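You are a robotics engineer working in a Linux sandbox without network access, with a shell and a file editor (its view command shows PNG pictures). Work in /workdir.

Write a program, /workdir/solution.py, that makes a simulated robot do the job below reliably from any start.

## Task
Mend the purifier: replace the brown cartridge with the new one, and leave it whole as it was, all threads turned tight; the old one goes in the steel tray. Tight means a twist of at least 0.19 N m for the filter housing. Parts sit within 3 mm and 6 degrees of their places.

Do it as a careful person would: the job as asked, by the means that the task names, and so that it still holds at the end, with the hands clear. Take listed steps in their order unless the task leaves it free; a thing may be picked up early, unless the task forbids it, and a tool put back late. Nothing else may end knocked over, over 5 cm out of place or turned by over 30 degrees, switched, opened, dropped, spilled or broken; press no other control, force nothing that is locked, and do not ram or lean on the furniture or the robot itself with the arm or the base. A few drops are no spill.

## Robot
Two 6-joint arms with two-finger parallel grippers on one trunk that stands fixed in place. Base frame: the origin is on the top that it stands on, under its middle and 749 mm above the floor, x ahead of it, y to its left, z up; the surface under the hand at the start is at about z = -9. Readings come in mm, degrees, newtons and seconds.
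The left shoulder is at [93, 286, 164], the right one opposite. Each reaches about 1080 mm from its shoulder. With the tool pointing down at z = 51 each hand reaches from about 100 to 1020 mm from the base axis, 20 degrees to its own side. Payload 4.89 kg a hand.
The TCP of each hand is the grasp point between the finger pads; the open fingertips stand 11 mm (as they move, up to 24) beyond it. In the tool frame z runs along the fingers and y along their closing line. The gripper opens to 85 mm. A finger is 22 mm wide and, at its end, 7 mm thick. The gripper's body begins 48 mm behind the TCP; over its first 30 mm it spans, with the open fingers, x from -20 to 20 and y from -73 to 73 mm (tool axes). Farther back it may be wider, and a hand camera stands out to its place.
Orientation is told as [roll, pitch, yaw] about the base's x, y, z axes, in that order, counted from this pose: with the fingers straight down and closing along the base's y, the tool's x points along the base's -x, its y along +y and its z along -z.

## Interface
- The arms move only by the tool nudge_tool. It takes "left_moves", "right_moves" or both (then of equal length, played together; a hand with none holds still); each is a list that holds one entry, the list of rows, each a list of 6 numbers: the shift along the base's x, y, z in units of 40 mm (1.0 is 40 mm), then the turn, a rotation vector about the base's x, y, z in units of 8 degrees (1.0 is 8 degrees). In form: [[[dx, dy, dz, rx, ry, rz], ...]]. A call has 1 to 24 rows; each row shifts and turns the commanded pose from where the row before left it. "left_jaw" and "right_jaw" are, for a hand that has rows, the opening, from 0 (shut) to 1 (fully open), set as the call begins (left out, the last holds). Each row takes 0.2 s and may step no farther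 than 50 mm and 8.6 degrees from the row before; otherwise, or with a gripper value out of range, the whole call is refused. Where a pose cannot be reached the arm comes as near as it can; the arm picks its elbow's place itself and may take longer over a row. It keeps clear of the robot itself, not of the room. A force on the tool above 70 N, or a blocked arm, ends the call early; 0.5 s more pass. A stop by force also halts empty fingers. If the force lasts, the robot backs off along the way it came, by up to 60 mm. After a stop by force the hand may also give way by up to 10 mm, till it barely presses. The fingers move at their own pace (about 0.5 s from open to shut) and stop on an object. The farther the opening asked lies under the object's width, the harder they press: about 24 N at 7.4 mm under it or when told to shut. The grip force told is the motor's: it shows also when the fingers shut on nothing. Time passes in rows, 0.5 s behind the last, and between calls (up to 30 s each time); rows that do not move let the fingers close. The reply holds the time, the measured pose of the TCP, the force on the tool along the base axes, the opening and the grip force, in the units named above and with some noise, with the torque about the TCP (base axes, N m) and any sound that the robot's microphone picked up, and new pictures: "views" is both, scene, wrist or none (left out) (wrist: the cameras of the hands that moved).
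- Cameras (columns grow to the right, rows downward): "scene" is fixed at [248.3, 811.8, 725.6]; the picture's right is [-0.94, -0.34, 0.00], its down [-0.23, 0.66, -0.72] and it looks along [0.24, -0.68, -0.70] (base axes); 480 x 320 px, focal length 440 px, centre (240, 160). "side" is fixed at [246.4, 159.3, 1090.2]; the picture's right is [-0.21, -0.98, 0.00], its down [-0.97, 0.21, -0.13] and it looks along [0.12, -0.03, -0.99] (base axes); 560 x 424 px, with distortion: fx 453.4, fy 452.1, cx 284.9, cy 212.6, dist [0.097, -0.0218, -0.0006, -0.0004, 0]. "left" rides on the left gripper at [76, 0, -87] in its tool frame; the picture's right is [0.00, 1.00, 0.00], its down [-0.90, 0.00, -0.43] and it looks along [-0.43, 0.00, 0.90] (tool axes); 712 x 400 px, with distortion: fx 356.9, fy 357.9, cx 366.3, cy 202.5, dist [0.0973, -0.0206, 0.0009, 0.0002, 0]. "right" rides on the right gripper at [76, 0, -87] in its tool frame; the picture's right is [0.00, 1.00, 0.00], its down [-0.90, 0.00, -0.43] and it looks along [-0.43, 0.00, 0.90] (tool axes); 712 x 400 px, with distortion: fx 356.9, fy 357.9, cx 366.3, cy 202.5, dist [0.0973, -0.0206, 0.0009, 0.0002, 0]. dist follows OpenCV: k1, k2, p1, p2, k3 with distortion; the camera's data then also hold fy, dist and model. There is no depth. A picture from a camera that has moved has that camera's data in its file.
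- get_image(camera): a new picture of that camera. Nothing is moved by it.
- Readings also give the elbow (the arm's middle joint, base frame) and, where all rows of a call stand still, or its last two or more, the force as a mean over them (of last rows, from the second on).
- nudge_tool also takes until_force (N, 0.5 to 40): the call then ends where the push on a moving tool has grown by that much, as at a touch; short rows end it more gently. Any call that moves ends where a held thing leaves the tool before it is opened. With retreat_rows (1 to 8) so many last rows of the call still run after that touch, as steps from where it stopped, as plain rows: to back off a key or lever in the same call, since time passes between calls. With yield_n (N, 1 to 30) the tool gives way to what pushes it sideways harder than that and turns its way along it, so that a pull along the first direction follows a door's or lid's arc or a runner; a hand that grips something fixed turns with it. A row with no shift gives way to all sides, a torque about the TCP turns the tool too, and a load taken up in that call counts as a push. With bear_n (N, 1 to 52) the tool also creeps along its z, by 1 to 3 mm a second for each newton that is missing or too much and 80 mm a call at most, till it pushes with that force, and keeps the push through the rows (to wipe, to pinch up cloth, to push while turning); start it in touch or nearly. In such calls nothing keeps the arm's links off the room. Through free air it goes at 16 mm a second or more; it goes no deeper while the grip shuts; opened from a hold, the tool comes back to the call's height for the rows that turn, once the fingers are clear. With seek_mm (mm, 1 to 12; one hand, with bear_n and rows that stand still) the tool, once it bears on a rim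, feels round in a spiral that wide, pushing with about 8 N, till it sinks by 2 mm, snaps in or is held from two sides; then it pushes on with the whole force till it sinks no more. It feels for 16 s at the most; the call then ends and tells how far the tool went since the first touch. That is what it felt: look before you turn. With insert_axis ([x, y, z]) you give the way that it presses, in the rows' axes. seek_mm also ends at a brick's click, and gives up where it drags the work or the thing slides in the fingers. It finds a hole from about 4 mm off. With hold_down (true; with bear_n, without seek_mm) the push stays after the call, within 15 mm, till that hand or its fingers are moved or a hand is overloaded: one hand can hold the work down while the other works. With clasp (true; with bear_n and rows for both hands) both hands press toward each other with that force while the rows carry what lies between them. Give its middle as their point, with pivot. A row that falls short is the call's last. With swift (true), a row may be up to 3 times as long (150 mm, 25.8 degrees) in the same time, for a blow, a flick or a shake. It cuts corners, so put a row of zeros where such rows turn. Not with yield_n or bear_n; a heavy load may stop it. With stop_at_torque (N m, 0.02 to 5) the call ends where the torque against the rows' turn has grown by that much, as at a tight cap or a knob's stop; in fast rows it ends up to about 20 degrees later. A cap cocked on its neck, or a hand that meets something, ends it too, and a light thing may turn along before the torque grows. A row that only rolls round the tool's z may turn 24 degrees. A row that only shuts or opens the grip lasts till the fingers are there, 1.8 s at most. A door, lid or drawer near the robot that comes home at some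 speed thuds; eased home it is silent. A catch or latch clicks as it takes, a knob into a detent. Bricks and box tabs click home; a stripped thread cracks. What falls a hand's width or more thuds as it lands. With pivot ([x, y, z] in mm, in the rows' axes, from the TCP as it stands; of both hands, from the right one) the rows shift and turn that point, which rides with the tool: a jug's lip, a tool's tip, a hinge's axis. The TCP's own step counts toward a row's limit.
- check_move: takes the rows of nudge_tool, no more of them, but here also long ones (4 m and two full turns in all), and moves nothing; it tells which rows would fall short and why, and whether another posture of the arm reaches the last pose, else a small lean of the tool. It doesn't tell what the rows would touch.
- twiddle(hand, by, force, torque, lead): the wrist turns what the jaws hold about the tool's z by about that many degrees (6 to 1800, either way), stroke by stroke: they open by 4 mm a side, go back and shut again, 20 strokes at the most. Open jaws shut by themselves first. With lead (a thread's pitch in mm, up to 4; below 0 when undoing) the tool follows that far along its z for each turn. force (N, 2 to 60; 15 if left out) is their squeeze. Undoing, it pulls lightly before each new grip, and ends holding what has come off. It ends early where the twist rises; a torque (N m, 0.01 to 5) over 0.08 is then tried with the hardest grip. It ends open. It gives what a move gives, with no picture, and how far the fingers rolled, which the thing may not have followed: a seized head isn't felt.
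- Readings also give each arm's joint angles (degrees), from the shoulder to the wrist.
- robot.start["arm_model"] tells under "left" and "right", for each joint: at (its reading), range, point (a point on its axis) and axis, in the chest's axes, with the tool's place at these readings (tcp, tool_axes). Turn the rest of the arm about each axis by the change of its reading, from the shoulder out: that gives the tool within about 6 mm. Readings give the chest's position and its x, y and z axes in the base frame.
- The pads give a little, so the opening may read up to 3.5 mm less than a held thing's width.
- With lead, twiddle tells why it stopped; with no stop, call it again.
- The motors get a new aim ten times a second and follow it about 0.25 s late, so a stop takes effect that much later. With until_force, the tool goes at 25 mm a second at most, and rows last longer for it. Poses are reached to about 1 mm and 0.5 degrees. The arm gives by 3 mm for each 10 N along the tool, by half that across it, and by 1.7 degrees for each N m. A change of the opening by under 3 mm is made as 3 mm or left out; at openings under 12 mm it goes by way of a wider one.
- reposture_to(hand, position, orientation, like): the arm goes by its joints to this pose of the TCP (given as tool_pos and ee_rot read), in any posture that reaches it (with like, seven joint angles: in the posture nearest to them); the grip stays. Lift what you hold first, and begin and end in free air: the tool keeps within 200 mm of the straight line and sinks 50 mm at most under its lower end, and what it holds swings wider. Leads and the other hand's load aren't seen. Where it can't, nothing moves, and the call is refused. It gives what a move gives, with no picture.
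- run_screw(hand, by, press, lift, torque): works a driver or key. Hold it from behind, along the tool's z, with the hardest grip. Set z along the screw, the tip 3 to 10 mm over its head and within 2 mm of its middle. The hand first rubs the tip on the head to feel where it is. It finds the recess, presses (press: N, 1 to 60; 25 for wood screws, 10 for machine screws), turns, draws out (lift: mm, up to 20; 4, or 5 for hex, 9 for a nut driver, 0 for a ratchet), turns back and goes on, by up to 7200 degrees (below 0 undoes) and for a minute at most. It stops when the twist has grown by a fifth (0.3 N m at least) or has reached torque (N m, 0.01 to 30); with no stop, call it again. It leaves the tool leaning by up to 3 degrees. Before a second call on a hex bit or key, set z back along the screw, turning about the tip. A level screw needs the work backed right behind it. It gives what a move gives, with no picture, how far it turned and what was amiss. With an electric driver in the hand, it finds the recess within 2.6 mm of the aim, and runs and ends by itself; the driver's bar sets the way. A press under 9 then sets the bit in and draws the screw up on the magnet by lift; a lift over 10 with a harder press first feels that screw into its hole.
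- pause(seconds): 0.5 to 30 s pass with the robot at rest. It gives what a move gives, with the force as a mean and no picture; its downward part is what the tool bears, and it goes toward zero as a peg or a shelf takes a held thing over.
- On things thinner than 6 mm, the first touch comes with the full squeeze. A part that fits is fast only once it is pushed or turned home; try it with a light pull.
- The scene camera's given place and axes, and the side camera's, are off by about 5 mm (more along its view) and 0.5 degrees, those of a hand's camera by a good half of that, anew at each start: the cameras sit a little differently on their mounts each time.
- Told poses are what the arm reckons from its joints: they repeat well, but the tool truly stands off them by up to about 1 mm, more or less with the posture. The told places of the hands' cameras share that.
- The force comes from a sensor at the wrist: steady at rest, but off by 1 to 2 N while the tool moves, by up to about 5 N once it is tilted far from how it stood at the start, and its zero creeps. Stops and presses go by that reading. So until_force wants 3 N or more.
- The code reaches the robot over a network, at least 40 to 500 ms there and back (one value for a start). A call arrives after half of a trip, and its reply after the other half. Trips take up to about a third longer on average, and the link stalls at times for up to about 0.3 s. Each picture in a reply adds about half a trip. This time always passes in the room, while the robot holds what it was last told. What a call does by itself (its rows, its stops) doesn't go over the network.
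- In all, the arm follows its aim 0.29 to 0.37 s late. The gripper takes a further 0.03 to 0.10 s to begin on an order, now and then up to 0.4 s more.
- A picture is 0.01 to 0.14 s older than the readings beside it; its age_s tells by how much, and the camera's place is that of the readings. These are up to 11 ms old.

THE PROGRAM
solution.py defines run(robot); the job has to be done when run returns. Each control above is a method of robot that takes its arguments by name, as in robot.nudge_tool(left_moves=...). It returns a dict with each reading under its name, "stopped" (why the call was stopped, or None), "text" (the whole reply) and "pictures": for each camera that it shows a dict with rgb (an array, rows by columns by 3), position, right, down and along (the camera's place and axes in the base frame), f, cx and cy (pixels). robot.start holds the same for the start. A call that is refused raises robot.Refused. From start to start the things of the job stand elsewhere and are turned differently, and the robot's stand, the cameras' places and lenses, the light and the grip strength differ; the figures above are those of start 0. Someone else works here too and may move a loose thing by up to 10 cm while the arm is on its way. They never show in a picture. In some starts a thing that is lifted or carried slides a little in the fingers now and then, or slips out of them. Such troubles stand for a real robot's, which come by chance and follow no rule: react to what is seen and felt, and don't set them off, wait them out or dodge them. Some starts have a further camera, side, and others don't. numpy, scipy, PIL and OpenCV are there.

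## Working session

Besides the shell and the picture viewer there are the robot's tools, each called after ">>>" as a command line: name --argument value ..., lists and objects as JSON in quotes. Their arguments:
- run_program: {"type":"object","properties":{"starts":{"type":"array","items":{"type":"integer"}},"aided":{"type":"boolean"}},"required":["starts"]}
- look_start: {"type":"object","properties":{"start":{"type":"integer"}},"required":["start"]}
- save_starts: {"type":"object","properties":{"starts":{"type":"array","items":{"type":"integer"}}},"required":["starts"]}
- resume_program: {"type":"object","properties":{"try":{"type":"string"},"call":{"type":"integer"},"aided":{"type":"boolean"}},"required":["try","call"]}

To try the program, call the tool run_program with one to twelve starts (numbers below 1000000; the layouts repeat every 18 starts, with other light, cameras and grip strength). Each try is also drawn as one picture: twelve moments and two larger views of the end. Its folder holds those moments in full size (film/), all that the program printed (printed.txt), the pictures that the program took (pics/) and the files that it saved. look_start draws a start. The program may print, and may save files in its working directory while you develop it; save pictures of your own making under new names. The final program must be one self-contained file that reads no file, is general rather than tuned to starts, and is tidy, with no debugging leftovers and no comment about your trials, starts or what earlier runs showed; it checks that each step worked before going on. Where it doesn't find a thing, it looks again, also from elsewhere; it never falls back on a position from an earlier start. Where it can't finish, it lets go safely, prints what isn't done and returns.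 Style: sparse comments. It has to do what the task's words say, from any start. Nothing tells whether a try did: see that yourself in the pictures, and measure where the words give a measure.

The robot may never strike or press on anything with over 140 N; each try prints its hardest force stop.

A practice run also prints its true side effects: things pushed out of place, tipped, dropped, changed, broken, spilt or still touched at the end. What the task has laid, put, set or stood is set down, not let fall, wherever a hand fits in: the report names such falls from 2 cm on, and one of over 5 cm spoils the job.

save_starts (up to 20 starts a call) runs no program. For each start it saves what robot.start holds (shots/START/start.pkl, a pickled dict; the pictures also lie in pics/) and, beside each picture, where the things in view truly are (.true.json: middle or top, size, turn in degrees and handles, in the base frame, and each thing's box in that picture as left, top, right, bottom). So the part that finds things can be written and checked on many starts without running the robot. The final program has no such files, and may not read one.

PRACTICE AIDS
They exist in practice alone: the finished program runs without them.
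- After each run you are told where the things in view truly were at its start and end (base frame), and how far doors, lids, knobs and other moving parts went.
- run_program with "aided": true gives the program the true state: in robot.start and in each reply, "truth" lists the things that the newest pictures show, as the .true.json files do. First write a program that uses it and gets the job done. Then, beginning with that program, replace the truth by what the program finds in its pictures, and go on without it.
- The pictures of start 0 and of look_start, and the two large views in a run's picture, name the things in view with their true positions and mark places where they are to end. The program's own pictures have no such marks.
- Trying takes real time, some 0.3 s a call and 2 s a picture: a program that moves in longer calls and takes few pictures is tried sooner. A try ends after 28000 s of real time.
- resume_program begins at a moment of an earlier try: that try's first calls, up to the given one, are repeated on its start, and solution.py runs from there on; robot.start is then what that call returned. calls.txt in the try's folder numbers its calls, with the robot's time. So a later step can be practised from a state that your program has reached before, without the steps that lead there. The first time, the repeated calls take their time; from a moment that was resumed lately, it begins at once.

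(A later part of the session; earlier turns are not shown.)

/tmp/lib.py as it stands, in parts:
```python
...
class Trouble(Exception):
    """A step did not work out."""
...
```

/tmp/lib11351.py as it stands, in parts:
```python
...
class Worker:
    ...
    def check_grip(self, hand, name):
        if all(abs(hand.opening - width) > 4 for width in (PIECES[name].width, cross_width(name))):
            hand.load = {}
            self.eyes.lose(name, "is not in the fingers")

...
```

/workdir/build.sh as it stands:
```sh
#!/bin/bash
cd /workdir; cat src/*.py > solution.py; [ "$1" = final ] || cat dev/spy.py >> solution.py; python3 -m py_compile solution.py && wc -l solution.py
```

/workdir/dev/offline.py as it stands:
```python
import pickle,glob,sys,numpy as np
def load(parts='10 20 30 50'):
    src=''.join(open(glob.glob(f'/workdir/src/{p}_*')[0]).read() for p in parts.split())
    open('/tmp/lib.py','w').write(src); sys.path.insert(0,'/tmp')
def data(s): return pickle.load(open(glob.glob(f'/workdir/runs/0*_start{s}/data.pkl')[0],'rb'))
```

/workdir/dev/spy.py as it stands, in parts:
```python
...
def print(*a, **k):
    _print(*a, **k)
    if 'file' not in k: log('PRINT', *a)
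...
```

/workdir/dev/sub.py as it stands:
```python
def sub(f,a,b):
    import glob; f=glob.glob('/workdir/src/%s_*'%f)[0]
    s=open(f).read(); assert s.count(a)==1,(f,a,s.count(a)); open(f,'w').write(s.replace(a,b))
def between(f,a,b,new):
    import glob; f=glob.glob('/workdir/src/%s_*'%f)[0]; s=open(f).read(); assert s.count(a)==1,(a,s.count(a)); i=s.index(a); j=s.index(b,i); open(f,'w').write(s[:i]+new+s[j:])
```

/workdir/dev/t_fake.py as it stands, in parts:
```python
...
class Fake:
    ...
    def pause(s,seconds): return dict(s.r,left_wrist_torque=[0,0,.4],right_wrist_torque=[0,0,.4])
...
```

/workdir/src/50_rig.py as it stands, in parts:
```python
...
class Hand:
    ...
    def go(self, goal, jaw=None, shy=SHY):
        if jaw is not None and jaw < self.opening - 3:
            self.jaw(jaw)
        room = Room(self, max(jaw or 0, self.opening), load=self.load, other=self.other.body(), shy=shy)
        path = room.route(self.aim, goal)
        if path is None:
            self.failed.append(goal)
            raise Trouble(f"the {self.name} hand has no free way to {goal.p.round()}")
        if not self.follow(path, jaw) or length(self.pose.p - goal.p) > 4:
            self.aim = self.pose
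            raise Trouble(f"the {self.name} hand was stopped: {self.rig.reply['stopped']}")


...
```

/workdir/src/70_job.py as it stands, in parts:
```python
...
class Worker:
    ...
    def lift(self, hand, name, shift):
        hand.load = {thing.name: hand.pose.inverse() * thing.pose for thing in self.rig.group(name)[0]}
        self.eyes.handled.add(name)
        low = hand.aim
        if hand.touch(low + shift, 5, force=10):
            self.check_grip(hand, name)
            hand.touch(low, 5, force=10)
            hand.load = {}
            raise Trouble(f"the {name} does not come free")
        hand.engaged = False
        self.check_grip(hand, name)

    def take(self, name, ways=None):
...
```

>>> run_program --starts '[2001,2002,2003,2004,2005,2006,2007,2008,2009,2010,2011,2012]'

```text
start 2001: the program ran to its end; ended at 747 s after 311 calls; force stops 0; side effects: none; picture: runs/046_start2001/film.png
truly, at the start (base frame, mm): purifier base middle [279.0, 186.0, 85.0], turned -99.0 degrees; new cartridge middle [358.0, 367.0, 11.0], turned 42.0 degrees; carbon block middle [276.0, 166.0, 78.0], turned -99.0 degrees; guard cage middle [290.0, 260.0, 82.0], turned -99.0 degrees; guard cage middle [276.0, 166.0, 82.0], turned -99.0 degrees; locking bar middle [283.0, 213.0, 156.0], turned -99.0 degrees; filter housing middle [290.0, 260.0, 91.0], turned -99.0 degrees; filter housing middle [276.0, 166.0, 91.0], turned -99.0 degrees; brown cartridge middle [290.0, 260.0, 78.0], turned -99.0 degrees; scrap top [398.0, -145.0, -3.0], turned -119.0 degrees; peg stand middle [286.0, 474.0, 6.0], turned -108.0 degrees; steel tray middle [398.0, -145.0, 13.0], turned -119.0 degrees; purifier leaflet middle [569.0, 184.0, 125.0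], turned -79.0 degrees
truly, at the end (base frame, mm): purifier base middle [279.0, 185.0, 85.0], turned -99.0 degrees; new cartridge middle [292.0, 259.0, 78.0], turned 67.0 degrees; carbon block middle [276.0, 165.0, 78.0], turned -99.0 degrees; guard cage middle [291.0, 258.0, 82.0], turned -100.0 degrees; guard cage middle [276.0, 165.0, 82.0], turned -99.0 degrees; locking bar middle [283.0, 212.0, 156.0], turned -100.0 degrees; filter housing middle [291.0, 259.0, 91.0], turned 8.0 degrees; filter housing middle [276.0, 165.0, 91.0], turned -99.0 degrees; brown cartridge middle [399.0, -147.0, 38.0], turned -91.0 degrees; scrap top [398.0, -145.0, -3.0], turned -119.0 degrees; purifier leaflet middle [569.0, 184.0, 125.0], turned -79.0 degrees; peg stand middle [286.0, 474.0, 6.0], turned -108.0 degrees
Trying to unscrew the housing: the left hand was stopped: None
The cartridge is replaced and the purifier is closed.

start 2002: the program ran to its end; ended at 667 s after 282 calls; force stops 0; side effects: none; picture: runs/046_start2002/film.png
truly, at the start (base frame, mm): purifier base middle [318.0, 13.0, 93.0], turned -115.0 degrees; new cartridge middle [268.0, 454.0, 19.0], turned -18.0 degrees; carbon block middle [309.0, -5.0, 85.0], turned -115.0 degrees; guard cage middle [349.0, 81.0, 89.0], turned -115.0 degrees; guard cage middle [309.0, -5.0, 89.0], turned -115.0 degrees; locking bar middle [329.0, 38.0, 163.0], turned -115.0 degrees; filter housing middle [349.0, 81.0, 98.0], turned -115.0 degrees; filter housing middle [309.0, -5.0, 98.0], turned -115.0 degrees; brown cartridge middle [349.0, 81.0, 85.0], turned -115.0 degrees; scrap top [251.0, -293.0, 4.0], turned -119.0 degrees; purifier leaflet middle [553.0, -55.0,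 132.0], turned -86.0 degrees; peg stand middle [356.0, 292.0, 13.0], turned -114.0 degrees; steel tray middle [251.0, -293.0, 20.0], turned -119.0 degrees
truly, at the end (base frame, mm): purifier base middle [318.0, 14.0, 93.0], turned -115.0 degrees; new cartridge middle [349.0, 83.0, 85.0], turned -157.0 degrees; carbon block middle [309.0, -4.0, 85.0], turned -115.0 degrees; guard cage middle [350.0, 82.0, 89.0], turned -112.0 degrees; guard cage middle [309.0, -4.0, 89.0], turned -115.0 degrees; locking bar middle [330.0, 38.0, 163.0], turned -115.0 degrees; filter housing middle [350.0, 82.0, 98.0], turned -119.0 degrees; filter housing middle [310.0, -4.0, 98.0], turned -115.0 degrees; brown cartridge middle [269.0, -305.0, 45.0], turned 150.0 degrees; scrap top [251.0, -293.0, 4.0], turned -119.0 degrees; peg stand middle [356.0, 292.0, 13.0], turned -114.0 degrees
Trying to put the locking bar back: the bar is not where it was
The cartridge is replaced and the purifier is closed.

start 2003: the program ran to its end; ended at 683 s after 273 calls; force stops 0; side effects: none; picture: runs/046_start2003/film.png
truly, at the start (base frame, mm): purifier base middle [254.0, 82.0, 89.0], turned -89.0 degrees; new cartridge middle [358.0, 315.0, 50.0], turned 160.0 degrees; carbon block middle [254.0, 62.0, 81.0], turned -89.0 degrees; guard cage middle [252.0, 157.0, 85.0], turned -89.0 degrees; guard cage middle [254.0, 62.0, 85.0], turned -89.0 degrees; locking bar middle [253.0, 109.0, 160.0], turned -89.0 degrees; filter housing middle [252.0, 157.0, 94.0], turned -89.0 degrees; filter housing middle [254.0, 62.0, 94.0], turned -89.0 degrees; brown cartridge middle [252.0, 157.0, 81.0], turned -89.0 degrees; scrap top [217.0, -210.0, 0.0], turned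 -74.0 degrees; purifier leaflet middle [543.0, 48.0, 129.0], turned -114.0 degrees; peg stand middle [388.0, 351.0, 9.0], turned -86.0 degrees
truly, at the end (base frame, mm): purifier base middle [253.0, 83.0, 89.0], turned -89.0 degrees; new cartridge middle [251.0, 159.0, 81.0], turned 102.0 degrees; carbon block middle [253.0, 63.0, 81.0], turned -89.0 degrees; guard cage middle [251.0, 158.0, 85.0], turned -83.0 degrees; guard cage middle [253.0, 63.0, 85.0], turned -89.0 degrees; locking bar middle [252.0, 111.0, 160.0], turned -89.0 degrees; filter housing middle [251.0, 158.0, 94.0], turned -97.0 degrees; filter housing middle [253.0, 63.0, 94.0], turned -89.0 degrees; brown cartridge middle [230.0, -174.0, 42.0], turned -146.0 degrees; scrap top [217.0, -210.0, 0.0], turned -74.0 degrees; peg stand middle [388.0, 351.0, 9.0], turned -86.0 degrees
Trying to put the locking bar back: the bar is not in the fingers
The cartridge is replaced and the purifier is closed.

start 2004: the program ran to its end; ended at 633 s after 288 calls; force stops 0; side effects: none; picture: runs/046_start2004/film.png
truly, at the start (base frame, mm): purifier base middle [271.0, 19.0, 84.0], turned -102.0 degrees; new cartridge middle [198.0, 248.0, 9.0], turned 131.0 degrees; carbon block middle [267.0, 0.0, 76.0], turned -102.0 degrees; guard cage middle [288.0, 92.0, 80.0], turned -102.0 degrees; guard cage middle [267.0, 0.0, 80.0], turned -102.0 degrees; locking bar middle [277.0, 46.0, 155.0], turned -102.0 degrees; filter housing middle [288.0, 92.0, 89.0], turned -102.0 degrees; filter housing middle [267.0, 0.0, 89.0], turned -102.0 degrees; brown cartridge middle [288.0, 92.0, 76.0], turned -102.0 degrees; scrap top [174.0, -256.0, -5.0], turned -118.0 degrees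; purifier leaflet middle [480.0, -138.0, 123.0], turned -87.0 degrees
truly, at the end (base frame, mm): purifier base middle [271.0, 19.0, 84.0], turned -102.0 degrees; new cartridge middle [288.0, 93.0, 76.0], turned -87.0 degrees; carbon block middle [267.0, 0.0, 76.0], turned -102.0 degrees; guard cage middle [288.0, 92.0, 80.0], turned -102.0 degrees; guard cage middle [267.0, 0.0, 80.0], turned -102.0 degrees; locking bar middle [278.0, 46.0, 155.0], turned -103.0 degrees; filter housing middle [287.0, 93.0, 89.0], turned -81.0 degrees; filter housing middle [267.0, 0.0, 89.0], turned -102.0 degrees; brown cartridge middle [195.0, -266.0, 36.0], turned -149.0 degrees; scrap top [174.0, -256.0, -5.0], turned -118.0 degrees; purifier leaflet middle [480.0, -138.0, 123.0], turned -87.0 degrees; peg stand middle [309.0, 315.0, 4.0], turned -112.0 degrees
The cartridge is replaced and the purifier is closed.

start 2005: the program ran to its end; ended at 612 s after 252 calls; force stops 0; side effects: none; picture: runs/046_start2005/film.png
truly, at the start (base frame, mm): purifier base middle [251.0, 51.0, 85.0], turned -69.0 degrees; new cartridge middle [230.0, 402.0, 45.0], turned -1.0 degrees; carbon block middle [258.0, 33.0, 77.0], turned -69.0 degrees; guard cage middle [224.0, 121.0, 81.0], turned -69.0 degrees; guard cage middle [258.0, 33.0, 81.0], turned -69.0 degrees; locking bar middle [241.0, 77.0, 156.0], turned -69.0 degrees; filter housing middle [224.0, 121.0, 90.0], turned -69.0 degrees; filter housing middle [258.0, 33.0, 90.0], turned -69.0 degrees; brown cartridge middle [224.0, 121.0, 77.0], turned -69.0 degrees; scrap top [256.0, -213.0, -4.0], turned -42.0 degrees; purifier leaflet middle [492.0, 202.0, 125.0], turned -76.0 degrees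; steel tray middle [256.0, -213.0, 12.0], turned -42.0 degrees
truly, at the end (base frame, mm): purifier base middle [251.0, 52.0, 85.0], turned -69.0 degrees; new cartridge middle [224.0, 122.0, 77.0], turned 110.0 degrees; carbon block middle [258.0, 33.0, 77.0], turned -69.0 degrees; guard cage middle [224.0, 122.0, 81.0], turned -69.0 degrees; guard cage middle [258.0, 33.0, 81.0], turned -69.0 degrees; locking bar middle [241.0, 77.0, 156.0], turned -69.0 degrees; filter housing middle [224.0, 122.0, 90.0], turned -44.0 degrees; filter housing middle [258.0, 33.0, 90.0], turned -69.0 degrees; brown cartridge middle [272.0, -199.0, 37.0], turned -150.0 degrees; scrap top [256.0, -213.0, -4.0], turned -42.0 degrees; purifier leaflet middle [492.0, 202.0, 125.0], turned -76.0 degrees
The cartridge is replaced and the purifier is closed.

start 2006: the program ran to its end; ended at 742 s after 276 calls; force stops 0; side effects: none; picture: runs/046_start2006/film.png
truly, at the start (base frame, mm): purifier base middle [347.0, 151.0, 87.0], turned -139.0 degrees; new cartridge middle [534.0, 291.0, 12.0], turned -108.0 degrees; carbon block middle [332.0, 138.0, 79.0], turned -139.0 degrees; guard cage middle [404.0, 200.0, 83.0], turned -139.0 degrees; guard cage middle [332.0, 138.0, 83.0], turned -139.0 degrees; locking bar middle [368.0, 169.0, 158.0], turned -139.0 degrees; filter housing middle [404.0, 200.0, 92.0], turned -139.0 degrees; filter housing middle [332.0, 138.0, 92.0], turned -139.0 degrees; brown cartridge middle [404.0, 200.0, 79.0], turned -139.0 degrees; scrap top [250.0, -223.0, -2.0], turned -69.0 degrees; purifier leaflet middle [558.0, -8.0, 127.0], turned -106.0 degrees; peg stand middle [449.0, 346.0, 7.0], turned -109.0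 degrees
truly, at the end (base frame, mm): purifier base middle [347.0, 152.0, 87.0], turned -138.0 degrees; new cartridge middle [403.0, 201.0, 79.0], turned -153.0 degrees; carbon block middle [332.0, 138.0, 79.0], turned -138.0 degrees; guard cage middle [404.0, 201.0, 83.0], turned -144.0 degrees; guard cage middle [332.0, 138.0, 83.0], turned -138.0 degrees; locking bar middle [368.0, 170.0, 158.0], turned -139.0 degrees; filter housing middle [403.0, 201.0, 92.0], turned -55.0 degrees; filter housing middle [332.0, 138.0, 92.0], turned -138.0 degrees; brown cartridge middle [269.0, -216.0, 40.0], turned -180.0 degrees; scrap top [250.0, -223.0, -2.0], turned -69.0 degrees; peg stand middle [449.0, 346.0, 7.0], turned -109.0 degrees
The cartridge is replaced and the purifier is closed.

start 2007: the program ran to its end; ended at 643 s after 287 calls; force stops 0; side effects: none; picture: runs/046_start2007/film.png
truly, at the start (base frame, mm): purifier base middle [214.0, 94.0, 83.0], turned -127.0 degrees; new cartridge middle [259.0, 297.0, 10.0], turned -58.0 degrees; carbon block middle [202.0, 78.0, 76.0], turned -127.0 degrees; guard cage middle [259.0, 155.0, 80.0], turned -127.0 degrees; guard cage middle [202.0, 78.0, 80.0], turned -127.0 degrees; locking bar middle [230.0, 117.0, 154.0], turned -127.0 degrees; filter housing middle [259.0, 155.0, 89.0], turned -127.0 degrees; filter housing middle [202.0, 78.0, 89.0], turned -127.0 degrees; brown cartridge middle [259.0, 155.0, 76.0], turned -127.0 degrees; scrap top [301.0, -197.0, -5.0], turned -76.0 degrees; purifier leaflet middle [540.0, 176.0, 123.0], turned -83.0 degrees; steel tray middle [301.0, -197.0, 11.0], turned -76.0 degrees; peg stand middle [334.0, 397.0, 4.0], turned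 -86.0 degrees
truly, at the end (base frame, mm): purifier base middle [214.0, 94.0, 83.0], turned -127.0 degrees; new cartridge middle [259.0, 153.0, 76.0], turned 67.0 degrees; carbon block middle [202.0, 78.0, 76.0], turned -127.0 degrees; guard cage middle [260.0, 153.0, 80.0], turned -124.0 degrees; guard cage middle [202.0, 78.0, 80.0], turned -127.0 degrees; locking bar middle [230.0, 116.0, 154.0], turned -127.0 degrees; filter housing middle [259.0, 154.0, 89.0], turned -43.0 degrees; filter housing middle [202.0, 78.0, 89.0], turned -127.0 degrees; brown cartridge middle [302.0, -198.0, 36.0], turned -87.0 degrees; scrap top [301.0, -197.0, -5.0], turned -76.0 degrees; purifier leaflet middle [540.0, 176.0, 123.0], turned -83.0 degrees; peg stand middle [334.0, 397.0, 4.0], turned -86.0 degrees
Trying to unscrew the housing: the left hand was stopped: None
The cartridge is replaced and the purifier is closed.

start 2008: the program ran to its end; ended at 668 s after 245 calls; force stops 0; side effects: none; picture: runs/046_start2008/film.png
truly, at the start (base frame, mm): purifier base middle [318.0, 95.0, 92.0], turned -74.0 degrees; new cartridge middle [354.0, 390.0, 53.0], turned -123.0 degrees; carbon block middle [324.0, 76.0, 85.0], turned -74.0 degrees; guard cage middle [297.0, 167.0, 89.0], turned -74.0 degrees; guard cage middle [324.0, 76.0, 89.0], turned -74.0 degrees; locking bar middle [311.0, 122.0, 163.0], turned -74.0 degrees; filter housing middle [297.0, 167.0, 98.0], turned -74.0 degrees; filter housing middle [324.0, 76.0, 98.0], turned -74.0 degrees; brown cartridge middle [297.0, 167.0, 85.0], turned -74.0 degrees; scrap top [387.0, -152.0, 4.0], turned -81.0 degrees; steel tray middle [387.0, -152.0, 20.0], turned -81.0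 degrees; peg stand middle [312.0, 423.0, 13.0], turned -82.0 degrees; purifier leaflet middle [591.0, 186.0, 132.0], turned -88.0 degrees
truly, at the end (base frame, mm): purifier base middle [317.0, 96.0, 92.0], turned -73.0 degrees; new cartridge middle [296.0, 168.0, 85.0], turned 165.0 degrees; carbon block middle [323.0, 76.0, 85.0], turned -73.0 degrees; guard cage middle [296.0, 167.0, 89.0], turned -71.0 degrees; guard cage middle [323.0, 76.0, 89.0], turned -73.0 degrees; locking bar middle [310.0, 123.0, 163.0], turned -74.0 degrees; filter housing middle [296.0, 167.0, 98.0], turned -50.0 degrees; filter housing middle [323.0, 76.0, 98.0], turned -73.0 degrees; brown cartridge middle [387.0, -151.0, 45.0], turned -58.0 degrees; scrap top [387.0, -152.0, 4.0], turned -81.0 degrees; purifier leaflet middle [591.0, 186.0, 132.0], turned -88.0 degrees; peg stand middle [312.0, 423.0, 13.0], turned -82.0 degrees
The cartridge is replaced and the purifier is closed.

start 2009: the program ran to its end; ended at 690 s after 303 calls; force stops 0; side effects: none; picture: runs/046_start2009/film.png
truly, at the start (base frame, mm): purifier base middle [216.0, 108.0, 91.0], turned -127.0 degrees; new cartridge middle [381.0, 482.0, 18.0], turned -33.0 degrees; carbon block middle [204.0, 92.0, 84.0], turned -127.0 degrees; guard cage middle [261.0, 168.0, 88.0], turned -127.0 degrees; guard cage middle [204.0, 92.0, 88.0], turned -127.0 degrees; locking bar middle [232.0, 130.0, 162.0], turned -127.0 degrees; filter housing middle [261.0, 168.0, 97.0], turned -127.0 degrees; filter housing middle [204.0, 92.0, 97.0], turned -127.0 degrees; brown cartridge middle [261.0, 168.0, 84.0], turned -127.0 degrees; scrap top [278.0, -211.0, 3.0], turned -99.0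 degrees; purifier leaflet middle [513.0, 44.0, 131.0], turned -85.0 degrees; peg stand middle [288.0, 405.0, 12.0], turned -121.0 degrees
truly, at the end (base frame, mm): purifier base middle [216.0, 109.0, 91.0], turned -126.0 degrees; new cartridge middle [261.0, 169.0, 84.0], turned 109.0 degrees; carbon block middle [204.0, 93.0, 84.0], turned -126.0 degrees; guard cage middle [260.0, 169.0, 88.0], turned -123.0 degrees; guard cage middle [204.0, 93.0, 88.0], turned -126.0 degrees; locking bar middle [232.0, 131.0, 162.0], turned -127.0 degrees; filter housing middle [260.0, 169.0, 97.0], turned -75.0 degrees; filter housing middle [204.0, 93.0, 97.0], turned -126.0 degrees; brown cartridge middle [279.0, -212.0, 44.0], turned -147.0 degrees; scrap top [278.0, -211.0, 3.0], turned -99.0 degrees; peg stand middle [288.0, 405.0, 12.0], turned -121.0 degrees
The cartridge is replaced and the purifier is closed.

start 2010: the program ran to its end; ended at 626 s after 255 calls; force stops 0; side effects: none; picture: runs/046_start2010/film.png
truly, at the start (base frame, mm): purifier base middle [277.0, 112.0, 85.0], turned -81.0 degrees; new cartridge middle [381.0, 368.0, 46.0], turned -162.0 degrees; carbon block middle [281.0, 92.0, 77.0], turned -81.0 degrees; guard cage middle [265.0, 186.0, 81.0], turned -81.0 degrees; guard cage middle [281.0, 92.0, 81.0], turned -81.0 degrees; locking bar middle [273.0, 139.0, 156.0], turned -81.0 degrees; filter housing middle [265.0, 186.0, 91.0], turned -81.0 degrees; filter housing middle [281.0, 92.0, 91.0], turned -81.0 degrees; brown cartridge middle [265.0, 186.0, 77.0], turned -81.0 degrees; scrap top [362.0, -151.0, -4.0], turned -73.0 degrees; purifier leaflet middle [587.0, 67.0, 125.0], turned -84.0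 degrees; steel tray middle [362.0, -151.0, 12.0], turned -73.0 degrees; peg stand middle [360.0, 328.0, 5.0], turned -99.0 degrees
truly, at the end (base frame, mm): purifier base middle [277.0, 113.0, 85.0], turned -81.0 degrees; new cartridge middle [265.0, 187.0, 77.0], turned 116.0 degrees; carbon block middle [280.0, 93.0, 77.0], turned -81.0 degrees; guard cage middle [266.0, 187.0, 81.0], turned -74.0 degrees; guard cage middle [280.0, 93.0, 81.0], turned -81.0 degrees; locking bar middle [273.0, 141.0, 156.0], turned -81.0 degrees; filter housing middle [265.0, 187.0, 91.0], turned -73.0 degrees; filter housing middle [280.0, 93.0, 91.0], turned -81.0 degrees; brown cartridge middle [363.0, -152.0, 38.0], turned -89.0 degrees; scrap top [362.0, -151.0, -4.0], turned -73.0 degrees; peg stand middle [360.0, 328.0, 5.0], turned -99.0 degrees
The cartridge is replaced and the purifier is closed.

start 2011: the program ran to its end; ended at 588 s after 253 calls; force stops 0; side effects: none; picture: runs/046_start2011/film.png
truly, at the start (base frame, mm): purifier base middle [218.0, -23.0, 89.0], turned -137.0 degrees; new cartridge middle [383.0, 254.0, 49.0], turned -110.0 degrees; carbon block middle [203.0, -36.0, 81.0], turned -137.0 degrees; guard cage middle [273.0, 28.0, 85.0], turned -137.0 degrees; guard cage middle [203.0, -36.0, 85.0], turned -137.0 degrees; locking bar middle [238.0, -4.0, 160.0], turned -137.0 degrees; filter housing middle [273.0, 28.0, 94.0], turned -137.0 degrees; filter housing middle [203.0, -36.0, 94.0], turned -137.0 degrees; brown cartridge middle [273.0, 28.0, 81.0], turned -137.0 degrees; scrap top [245.0, -358.0, 0.0], turned -138.0 degrees; purifier leaflet middle [526.0, -123.0, 128.0], turned -104.0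 degrees; peg stand middle [391.0, 284.0, 9.0], turned -91.0 degrees
truly, at the end (base frame, mm): purifier base middle [218.0, -23.0, 89.0], turned -137.0 degrees; new cartridge middle [272.0, 29.0, 81.0], turned 147.0 degrees; carbon block middle [203.0, -36.0, 81.0], turned -137.0 degrees; guard cage middle [273.0, 28.0, 85.0], turned -131.0 degrees; guard cage middle [203.0, -36.0, 85.0], turned -137.0 degrees; locking bar middle [238.0, -4.0, 160.0], turned -138.0 degrees; filter housing middle [272.0, 28.0, 94.0], turned -28.0 degrees; filter housing middle [203.0, -36.0, 94.0], turned -137.0 degrees; brown cartridge middle [269.0, -337.0, 41.0], turned -179.0 degrees; scrap top [245.0, -358.0, 0.0], turned -138.0 degrees; peg stand middle [391.0, 284.0, 9.0], turned -91.0 degrees; purifier leaflet middle [526.0, -123.0, 128.0], turned -104.0 degrees
The cartridge is replaced and the purifier is closed.

start 2012: the program ran to its end; ended at 677 s after 266 calls; force stops 0; side effects: none; picture: runs/046_start2012/film.png
truly, at the start (base frame, mm): purifier base middle [311.0, 63.0, 85.0], turned -134.0 degrees; new cartridge middle [468.0, 353.0, 11.0], turned -126.0 degrees; carbon block middle [297.0, 49.0, 78.0], turned -134.0 degrees; guard cage middle [362.0, 117.0, 82.0], turned -134.0 degrees; guard cage middle [297.0, 49.0, 82.0], turned -134.0 degrees; locking bar middle [330.0, 83.0, 156.0], turned -134.0 degrees; filter housing middle [362.0, 117.0, 91.0], turned -134.0 degrees; filter housing middle [297.0, 49.0, 91.0], turned -134.0 degrees; brown cartridge middle [362.0, 117.0, 78.0], turned -134.0 degrees; scrap top [263.0, -206.0, -3.0], turned -103.0 degrees; purifier leaflet middle [552.0, 27.0, 125.0], turned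 -104.0 degrees; peg stand middle [348.0, 393.0, 6.0], turned -127.0 degrees
truly, at the end (base frame, mm): purifier base middle [311.0, 64.0, 85.0], turned -133.0 degrees; new cartridge middle [361.0, 118.0, 78.0], turned 107.0 degrees; carbon block middle [297.0, 49.0, 78.0], turned -133.0 degrees; guard cage middle [362.0, 118.0, 82.0], turned -135.0 degrees; guard cage middle [297.0, 49.0, 82.0], turned -133.0 degrees; locking bar middle [330.0, 83.0, 156.0], turned -133.0 degrees; filter housing middle [362.0, 118.0, 91.0], turned -21.0 degrees; filter housing middle [297.0, 49.0, 91.0], turned -133.0 degrees; brown cartridge middle [263.0, -207.0, 38.0], turned 179.0 degrees; scrap top [263.0, -206.0, -3.0], turned -103.0 degrees; peg stand middle [348.0, 393.0, 6.0], turned -127.0 degrees
The cartridge is replaced and the purifier is closed.
```

```bash
cd /workdir && cmp solution.py runs/046_start2001/solution.py && echo same && cp solution.py dev/solution_046.py; python3 - <<'E'
from PIL import Image
import glob
ims=[Image.open(sorted(glob.glob(f'/workdir/runs/046_start{s}/film/*.png'))[-1]).resize((480,300)) for s in range(2001,2013)]
W=Image.new('RGB',(1920,900))
for i,im in enumerate(ims): W.paste(im,(480*(i%4),300*(i//4)))
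W.save('/tmp/ends.png')
E
for r in 2001 2007; do sed -n 28,125p runs/046_start$r/calls.txt | awk '{printf "%s:%s ", $1,$2} END{print ""}'; python3 - <<E
import json,glob
for f in sorted(glob.glob('/workdir/runs/046_start$r/pics/*.json'))[12:30]:
    d=json.load(open(f)); print(f.split('/')[-1],d['position'],d['along'])
E
done
```

```text
same
28:121.9 29:123.2 30:127.2 31:132.9 32:134.1 33:136.6 34:138.9 35:143.9 36:145.2 37:146.9 38:148.0 39:149.5 40:153.3 41:154.4 42:155.8 43:159.5 44:160.7 45:162.0 46:163.3 47:165.8 48:169.3 49:170.4 50:172.7 51:175.0 52:179.8 53:181.1 54:182.8 55:184.0 56:188.6 57:189.7 58:191.0 59:194.8 60:195.9 61:197.2 62:198.5 63:200.3 64:201.5 65:204.4 66:205.8 67:209.5 68:211.0 69:212.1 70:213.8 71:215.1 72:218.8 73:220.2 74:223.9 75:225.3 76:226.4 77:228.2 78:229.3 79:233.0 80:234.3 81:238.2 82:239.6 83:240.7 84:242.4 85:243.5 86:247.2 87:248.6 88:252.3 89:255.0 90:260.8 91:262.3 92:268.3 93:272.0 94:273.3 95:274.4 96:277.0 97:279.3 98:283.7 99:285.0 100:286.8 101:287.9 102:290.0 103:293.9 104:295.1 105:296.5 106:300.2 107:301.5 108:302.9 109:303.2 110:309.0 111:311.1 112:312.3 113:313.6 114:317.3 115:318.6 116:321.7 117:325.6 118:326.9 119:328.6 120:334.4 121:336.5 122:337.9 123:339.6 124:345.4 125:350.8 
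032_left.json [378.6, 342.1, 197.3] [-0.0457, 0.06, -0.9972]
036_left.json [355.2, 367.6, 138.8] [-0.0545, 0.0576, -0.9969]
043_left.json [399.7, 265.8, 82.5] [-0.0031, -0.9965, -0.0833]
051_left.json [399.8, 325.6, 66.8] [-0.0032, -0.9966, -0.0827]
055_left.json [295.1, 289.2, 335.1] [-0.0655, -0.4242, -0.9032]
058_left.json [293.6, 289.3, 265.6] [-0.0653, -0.4241, -0.9033]
064_left.json [92.1, 216.3, 165.7] [0.2094, -0.3751, -0.903]
072_left.json [91.4, 216.1, 186.6] [0.2138, -0.3748, -0.9021]
074_left.json [243.3, 200.2, 294.3] [0.2742, 0.3336, -0.902]
078_left.json [243.1, 200.6, 224.8] [0.2673, 0.337, -0.9027]
118_left.json [351.2, 101.8, 244.2] [0.2717, -0.3267, -0.9052]
125_left.json [354.8, 94.7, 267.8] [0.2611, -0.3075, -0.915]
129_left.json [378.1, 412.0, 127.4] [-0.494, -0.8524, -0.1715]
138_right.json [251.7, 192.3, 307.3] [0.2197, 0.3708, -0.9024]
154_left.json [241.7, 199.3, 276.8] [0.2715, 0.3379, -0.9012]
157_left.json [243.1, 198.6, 207.1] [0.2713, 0.3379, -0.9013]
162_left.json [334.1, 441.6, 210.7] [0.4276, -0.0107, -0.9039]
169_left.json [340.8, 441.1, 232.6] [0.4007, -0.0069, -0.9162]
28:113.1 29:114.6 30:118.3 31:124.0 32:126.7 33:127.6 34:129.6 35:131.7 36:136.4 37:137.5 38:139.0 39:140.0 40:141.2 41:144.7 42:145.7 43:146.7 44:150.3 45:151.2 46:152.3 47:153.4 48:155.7 49:158.7 50:159.6 51:161.8 52:164.0 53:168.7 54:169.8 55:171.3 56:172.2 57:178.0 58:178.9 59:179.9 60:183.4 61:184.4 62:185.4 63:186.6 64:187.7 65:188.6 66:191.4 67:192.5 68:196.1 69:197.4 70:198.3 71:199.9 72:200.9 73:204.5 74:205.7 75:209.2 76:210.5 77:211.4 78:212.9 79:213.9 80:217.4 81:218.5 82:222.0 83:223.6 84:224.7 85:226.2 86:227.2 87:230.7 88:231.8 89:235.4 90:237.9 91:243.4 92:244.8 93:250.5 94:254.6 95:255.6 96:256.6 97:258.9 98:261.0 99:265.6 100:266.8 101:268.3 102:269.2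 103:271.3 104:274.9 105:275.8 106:276.9 107:280.4 108:281.7 109:282.8 110:283.0 111:288.6 112:289.7 113:290.6 114:291.7 115:295.2 116:296.4 117:299.4 118:303.1 119:304.2 120:305.7 121:311.3 122:312.2 123:313.8 124:315.3 125:320.9 
031_left.json [286.7, 312.7, 197.0] [-0.0679, -0.0402, -0.9969]
034_left.json [257.6, 294.4, 136.2] [-0.0689, -0.0394, -0.9969]
043_left.json [363.8, 87.7, 80.4] [-0.5059, -0.8593, -0.0752]
050_left.json [394.5, 141.3, 62.6] [-0.5059, -0.8599, -0.0677]
054_left.json [275.8, 178.1, 333.5] [-0.2601, -0.3464, -0.9013]
057_left.json [275.4, 177.6, 263.4] [-0.2553, -0.3444, -0.9034]
063_left.json [358.7, 136.2, 163.9] [-0.0027, -0.4349, -0.9005]
071_left.json [360.7, 136.5, 185.4] [-0.0043, -0.433, -0.9014]
073_left.json [188.7, 124.0, 293.0] [0.3927, 0.1693, -0.904]
077_left.json [188.0, 122.7, 222.0] [0.3928, 0.1774, -0.9024]
117_left.json [96.9, 233.1, 243.6] [0.135, -0.3956, -0.9084]
124_left.json [100.1, 227.3, 264.4] [0.1221, -0.3919, -0.9119]
127_left.json [331.7, 314.4, 125.4] [-0.4106, -0.8965, -0.1659]
136_right.json [225.5, 83.8, 305.3] [0.1843, 0.3909, -0.9018]
151_left.json [189.4, 121.1, 274.7] [0.3958, 0.1673, -0.903]
154_left.json [188.4, 121.7, 206.0] [0.3958, 0.1674, -0.903]
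160_left.json [252.1, 267.6, 206.5] [0.4364, 0.0088, -0.8997]
167_left.json [251.6, 265.9, 226.3] [0.4359, 0.0165, -0.8999]
```

View /tmp/ends.png

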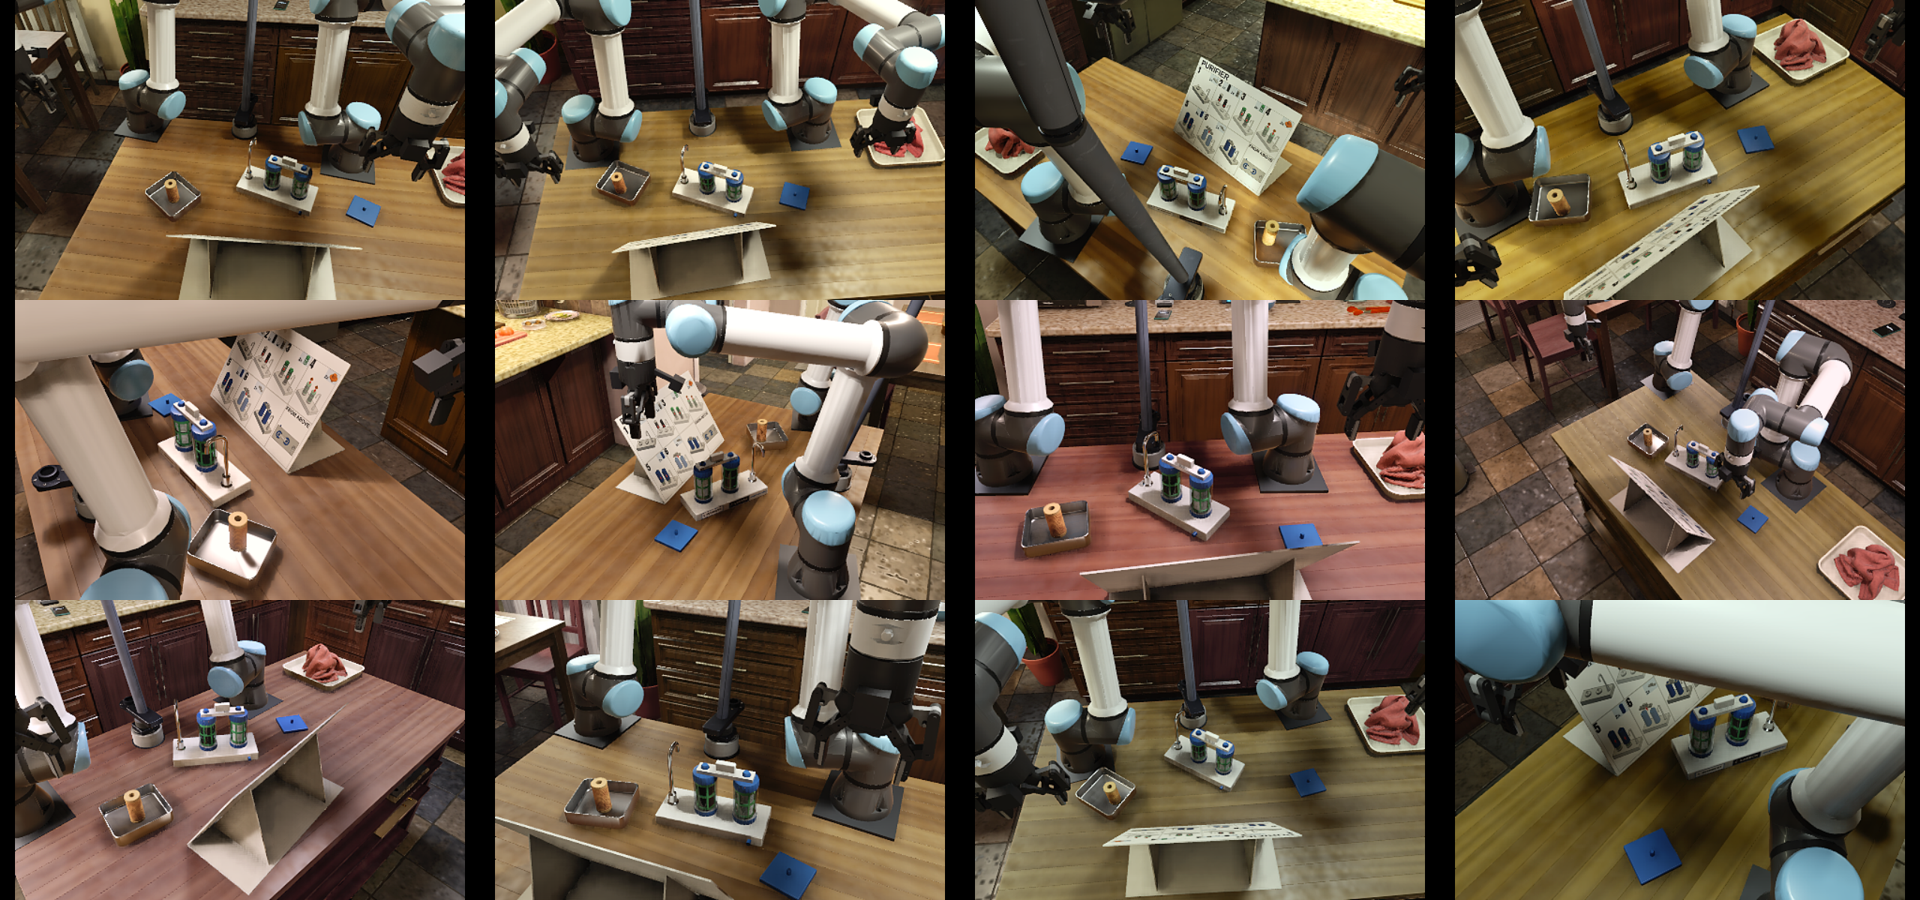

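```bash
cd /workdir && cat > solution.py <<'E'
def run(robot):
    print([l for l in robot.start["text"].split("\n") if not l.startswith(("right", "chest"))])
    for _ in range(2):
        r = robot.pause(seconds=0.5)
        print(r["clock"], r["left_tool_pos"], r["left_ee_rot"], r["left_wrist_force"], r["left_joint angles"])
    robot.get_image(camera="left")
E
```

```text
(no output)
```

>>> resume_program --try "046_start2001" --call 92

```text
start 2001: the program ran to its end; ended at 272 s after 3 calls; force stops 0; side effects: wf housing0 is still touched; picture: runs/047_start2001/film.png
truly, at the start (base frame, mm): purifier base middle [279.0, 186.0, 85.0], turned -99.0 degrees; new cartridge middle [358.0, 367.0, 11.0], turned 42.0 degrees; carbon block middle [276.0, 166.0, 78.0], turned -99.0 degrees; guard cage middle [290.0, 260.0, 82.0], turned -99.0 degrees; guard cage middle [276.0, 166.0, 82.0], turned -99.0 degrees; locking bar middle [283.0, 213.0, 156.0], turned -99.0 degrees; filter housing middle [290.0, 260.0, 91.0], turned -99.0 degrees; filter housing middle [276.0, 166.0, 91.0], turned -99.0 degrees; brown cartridge middle [290.0, 260.0, 78.0], turned -99.0 degrees; scrap top [398.0, -145.0, -3.0], turned -119.0 degrees; peg stand middle [286.0, 474.0, 6.0], turned -108.0 degrees; steel tray middle [398.0, -145.0, 13.0], turned -119.0 degrees; purifier leaflet middle [569.0, 184.0, 125.0], turned -79.0 degrees
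truly, at the end (base frame, mm): purifier base middle [279.0, 185.0, 85.0], turned -99.0 degrees; new cartridge middle [400.0, 140.0, 34.0], turned 75.0 degrees; carbon block middle [276.0, 166.0, 78.0], turned -99.0 degrees; guard cage middle [291.0, 258.0, 82.0], turned -98.0 degrees; bore stopper middle [291.0, 259.0, 123.0], turned -99.0 degrees; guard cage middle [276.0, 166.0, 82.0], turned -99.0 degrees; locking bar middle [130.0, 150.0, 9.0], turned -60.0 degrees; filter housing middle [380.0, 126.0, 253.0], turned -38.0 degrees; filter housing middle [276.0, 165.0, 91.0], turned -99.0 degrees; brown cartridge middle [291.0, 259.0, 78.0], turned -99.0 degrees; scrap top [398.0, -145.0, -3.0], turned -119.0 degrees; purifier leaflet middle [569.0, 184.0, 125.0], turned -79.0 degrees; steel tray middle [398.0, -145.0, 13.0], turned -119.0 degrees
['clock: 268.3', 'left_tool_pos: [379.1, 126.2, 301.6]', 'left_ee_rot: [0.2, 0.2, 12.1]', 'left_wrist_force: [1.3, 0.0, -0.9]', 'left_wrist_torque: [-0.01, 0.19, 0.0]', 'left_opening: 55.7', 'left_gripper_force: 27.2', 'left_joint angles: [24.7, -10.4, 0.0, 106.0, 95.4, 90.0, 36.7]', 'left_elbow: [-12.1, 445.9, 582.0]', "left joints allow a turn about the tool's z of: [210.0, -130.0]"]
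269.6 [379.1, 126.2, 301.7] [0.1, 0.1, 12.1] [1.4, 0.0, -1.1] [24.6, -10.4, 0.0, 106.0, 95.4, 90.0, 36.8]
271.0 [379.1, 126.2, 301.7] [0.1, 0.1, 12.1] [1.5, -0.1, -1.0] [24.6, -10.4, 0.0, 106.0, 95.4, 90.0, 36.8]
```

>>> resume_program --try "046_start2007" --call 93

```text
start 2007: the program ran to its end; ended at 253 s after 3 calls; force stops 0; side effects: wf housing0 is still touched; picture: runs/048_start2007/film.png
truly, at the start (base frame, mm): purifier base middle [214.0, 94.0, 83.0], turned -127.0 degrees; new cartridge middle [259.0, 297.0, 10.0], turned -58.0 degrees; carbon block middle [202.0, 78.0, 76.0], turned -127.0 degrees; guard cage middle [259.0, 155.0, 80.0], turned -127.0 degrees; guard cage middle [202.0, 78.0, 80.0], turned -127.0 degrees; locking bar middle [230.0, 117.0, 154.0], turned -127.0 degrees; filter housing middle [259.0, 155.0, 89.0], turned -127.0 degrees; filter housing middle [202.0, 78.0, 89.0], turned -127.0 degrees; brown cartridge middle [259.0, 155.0, 76.0], turned -127.0 degrees; scrap top [301.0, -197.0, -5.0], turned -76.0 degrees; purifier leaflet middle [540.0, 176.0, 123.0], turned -83.0 degrees; steel tray middle [301.0, -197.0, 11.0], turned -76.0 degrees; peg stand middle [334.0, 397.0, 4.0], turned -86.0 degrees
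truly, at the end (base frame, mm): purifier base middle [214.0, 94.0, 83.0], turned -127.0 degrees; new cartridge middle [299.0, -20.0, 32.0], turned 76.0 degrees; carbon block middle [202.0, 78.0, 76.0], turned -127.0 degrees; guard cage middle [258.0, 153.0, 80.0], turned -123.0 degrees; bore stopper middle [258.0, 154.0, 121.0], turned -124.0 degrees; guard cage middle [202.0, 78.0, 80.0], turned -127.0 degrees; locking bar middle [360.0, 60.0, 7.0], turned -90.0 degrees; filter housing middle [168.0, 151.0, 237.0], turned -56.0 degrees; filter housing middle [202.0, 78.0, 89.0], turned -127.0 degrees; brown cartridge middle [258.0, 154.0, 76.0], turned -124.0 degrees; scrap top [301.0, -197.0, -5.0], turned -76.0 degrees; peg stand middle [334.0, 397.0, 4.0], turned -86.0 degrees; purifier leaflet middle [540.0, 176.0, 123.0], turned -83.0 degrees
['clock: 250.5', 'left_tool_pos: [169.4, 150.6, 285.2]', 'left_ee_rot: [0.2, 1.1, 4.1]', 'left_wrist_force: [0.6, -0.5, -1.1]', 'left_wrist_torque: [0.1, 0.09, 0.01]', 'left_opening: 55.9', 'left_gripper_force: 37.9', 'left_joint angles: [39.9, -33.0, 0.0, 121.8, 87.9, 89.4, 44.0]', 'left_elbow: [-122.1, 563.0, 521.1]', "left joints allow a turn about the tool's z of: [220.0, -130.0]"]
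251.6 [169.4, 150.7, 285.2] [0.2, 1.2, 4.1] [0.4, -0.5, -0.9] [39.9, -32.9, 0.0, 121.7, 87.8, 89.3, 44.0]
252.8 [169.4, 150.6, 285.2] [0.2, 1.2, 4.1] [0.4, -0.4, -1.1] [39.9, -32.9, 0.0, 121.7, 87.8, 89.3, 44.0]
```

```bash
cd /workdir && cp dev/solution_046.py solution.py && wc -l solution.py
```

```text
1517 solution.py
```

```bash
cd /workdir && cat > solution.py <<'E'
def run(robot):
    print([l for l in robot.start["text"].split("\n") if not l.startswith(("right", "chest"))])
    for _ in range(2):
        r = robot.pause(seconds=0.5)
        print(r["clock"], r["left_tool_pos"], r["left_ee_rot"], r["left_wrist_force"], r["left_joint angles"])
E
```

```text
(no output)
```

>>> resume_program --try "046_start2001" --call 93

```text
start 2001: the program ran to its end; ended at 275 s after 2 calls; force stops 0; side effects: wf housing0 is still touched; picture: runs/049_start2001/film.png
truly, at the start (base frame, mm): purifier base middle [279.0, 186.0, 85.0], turned -99.0 degrees; new cartridge middle [358.0, 367.0, 11.0], turned 42.0 degrees; carbon block middle [276.0, 166.0, 78.0], turned -99.0 degrees; guard cage middle [290.0, 260.0, 82.0], turned -99.0 degrees; guard cage middle [276.0, 166.0, 82.0], turned -99.0 degrees; locking bar middle [283.0, 213.0, 156.0], turned -99.0 degrees; filter housing middle [290.0, 260.0, 91.0], turned -99.0 degrees; filter housing middle [276.0, 166.0, 91.0], turned -99.0 degrees; brown cartridge middle [290.0, 260.0, 78.0], turned -99.0 degrees; scrap top [398.0, -145.0, -3.0], turned -119.0 degrees; peg stand middle [286.0, 474.0, 6.0], turned -108.0 degrees; steel tray middle [398.0, -145.0, 13.0], turned -119.0 degrees; purifier leaflet middle [569.0, 184.0, 125.0], turned -79.0 degrees
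truly, at the end (base frame, mm): purifier base middle [279.0, 185.0, 85.0], turned -99.0 degrees; new cartridge middle [400.0, 140.0, 34.0], turned 75.0 degrees; carbon block middle [276.0, 166.0, 78.0], turned -99.0 degrees; guard cage middle [291.0, 258.0, 82.0], turned -98.0 degrees; bore stopper middle [291.0, 259.0, 123.0], turned -99.0 degrees; guard cage middle [276.0, 166.0, 82.0], turned -99.0 degrees; locking bar middle [130.0, 150.0, 9.0], turned -60.0 degrees; filter housing middle [401.0, 40.0, 110.0], turned -102.0 degrees; filter housing middle [276.0, 165.0, 91.0], turned -99.0 degrees; brown cartridge middle [291.0, 259.0, 78.0], turned -99.0 degrees; scrap top [398.0, -145.0, -3.0], turned -119.0 degrees; purifier leaflet middle [569.0, 184.0, 125.0], turned -79.0 degrees; steel tray middle [398.0, -145.0, 13.0], turned -119.0 degrees
['clock: 272.0', 'left_tool_pos: [400.9, 40.2, 158.7]', 'left_ee_rot: [0.3, 0.3, -50.9]', 'left_wrist_force: [0.5, -0.1, -0.8]', 'left_wrist_torque: [0.02, 0.07, 0.01]', 'left_opening: 55.7', 'left_gripper_force: 27.2', 'left_joint angles: [33.1, 6.5, 0.0, 111.7, 118.0, 90.4, -17.9]', 'left_elbow: [96.9, 387.9, 586.0]', "left joints allow a turn about the tool's z of: [150.0, -190.0]"]
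273.3 [400.8, 40.3, 158.5] [0.3, 0.3, -51.4] [0.4, -0.2, -0.8] [33.1, 6.5, 0.0, 111.7, 118.0, 90.4, -18.3]
274.6 [400.8, 40.3, 158.5] [0.3, 0.3, -51.4] [0.6, -0.3, -0.7] [33.1, 6.5, 0.0, 111.7, 118.0, 90.4, -18.3]
```

>>> resume_program --try "046_start2001" --call 91

```text
start 2001: the program ran to its end; ended at 265 s after 2 calls; force stops 0; side effects: wf housing0 is still touched; picture: runs/050_start2001/film.png
truly, at the start (base frame, mm): purifier base middle [279.0, 186.0, 85.0], turned -99.0 degrees; new cartridge middle [358.0, 367.0, 11.0], turned 42.0 degrees; carbon block middle [276.0, 166.0, 78.0], turned -99.0 degrees; guard cage middle [290.0, 260.0, 82.0], turned -99.0 degrees; guard cage middle [276.0, 166.0, 82.0], turned -99.0 degrees; locking bar middle [283.0, 213.0, 156.0], turned -99.0 degrees; filter housing middle [290.0, 260.0, 91.0], turned -99.0 degrees; filter housing middle [276.0, 166.0, 91.0], turned -99.0 degrees; brown cartridge middle [290.0, 260.0, 78.0], turned -99.0 degrees; scrap top [398.0, -145.0, -3.0], turned -119.0 degrees; peg stand middle [286.0, 474.0, 6.0], turned -108.0 degrees; steel tray middle [398.0, -145.0, 13.0], turned -119.0 degrees; purifier leaflet middle [569.0, 184.0, 125.0], turned -79.0 degrees
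truly, at the end (base frame, mm): purifier base middle [279.0, 185.0, 85.0], turned -99.0 degrees; new cartridge middle [400.0, 140.0, 34.0], turned 75.0 degrees; carbon block middle [276.0, 166.0, 78.0], turned -99.0 degrees; guard cage middle [291.0, 258.0, 82.0], turned -98.0 degrees; bore stopper middle [291.0, 259.0, 123.0], turned -99.0 degrees; guard cage middle [276.0, 166.0, 82.0], turned -99.0 degrees; locking bar middle [130.0, 150.0, 9.0], turned -60.0 degrees; filter housing middle [290.0, 258.0, 237.0], turned 99.0 degrees; filter housing middle [276.0, 165.0, 91.0], turned -99.0 degrees; brown cartridge middle [291.0, 259.0, 78.0], turned -99.0 degrees; scrap top [398.0, -145.0, -3.0], turned -119.0 degrees; purifier leaflet middle [569.0, 184.0, 125.0], turned -79.0 degrees; peg stand middle [286.0, 474.0, 6.0], turned -108.0 degrees
['clock: 262.3', 'left_tool_pos: [290.9, 257.0, 285.5]', 'left_ee_rot: [0.2, 0.2, 149.6]', 'left_wrist_force: [0.8, 0.0, -1.1]', 'left_wrist_torque: [0.0, 0.11, -0.01]', 'left_opening: 55.7', 'left_gripper_force: 27.2', 'left_joint angles: [6.7, -35.0, 0.0, 122.8, 87.9, 89.8, 156.3]', 'left_elbow: [-183.1, 440.9, 512.0]', "left joints allow a turn about the tool's z of: [330.0, -10.0]"]
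263.6 [290.8, 257.0, 285.3] [0.2, 0.1, 149.6] [0.9, 0.2, -0.9] [6.7, -35.0, 0.0, 122.8, 87.9, 89.8, 156.3]
265.0 [290.8, 257.0, 285.3] [0.2, 0.1, 149.6] [0.7, 0.4, -1.1] [6.7, -35.0, 0.0, 122.8, 87.9, 89.8, 156.3]
```

```bash
cd /workdir && cp dev/solution_046.py solution.py && wc -l solution.py; grep -l "stopped: None" runs/*/printed.txt
```

```text
1517 solution.py
runs/033_start521/printed.txt
runs/046_start2001/printed.txt
runs/046_start2007/printed.txt
```

```bash
cd /workdir/dev && python3 - <<'E'
from sub import *
sub(70,'''        hand.engaged = False
        self.check_grip(hand, name)
''','''        hand.aim, hand.engaged = hand.pose, False
        self.check_grip(hand, name)
''')
sub(50,'''raise Trouble(f"the {self.name} hand was stopped: {self.rig.reply['stopped']}")''','''raise Trouble(self.rig.reply["stopped"] or f"the {self.name} hand ended off its goal")''')
E
cd /workdir && ./build.sh final && diff solution.py dev/solution_046.py; awk 'length>120{print FNR": "length}' solution.py; cd dev && timeout 500 python3 t_fake.py 18 19 2>&1 | tail -3; cd .. && tail -12 solution.py
```

```text
1517 solution.py
782c782
<             raise Trouble(self.rig.reply["stopped"] or f"the {self.name} hand ended off its goal")
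---
>             raise Trouble(f"the {self.name} hand was stopped: {self.rig.reply['stopped']}")
1099c1099
<         hand.aim, hand.engaged = hand.pose, False
---
>         hand.engaged = False
0 271 6.2  l bar [220 190]  l housing [380 -40]  l cage [310 280]  l old [ 281 -192] ok 
1 307 6.6  l new [460 290]  l bar [370 440]  l housing [ 210 -100]  l cage [350 300]  l old [ 312 -238] ok 


def run(robot):
    job = Job(robot)
    steps = job.steps()
    while steps and job.attempt(*steps[0]):
        del steps[0]
    if steps:
        job.give_up()
        print("Not done: " + ", ".join(map(first, steps)))
    else:
        print("The cartridge is replaced and the purifier is closed.")
```

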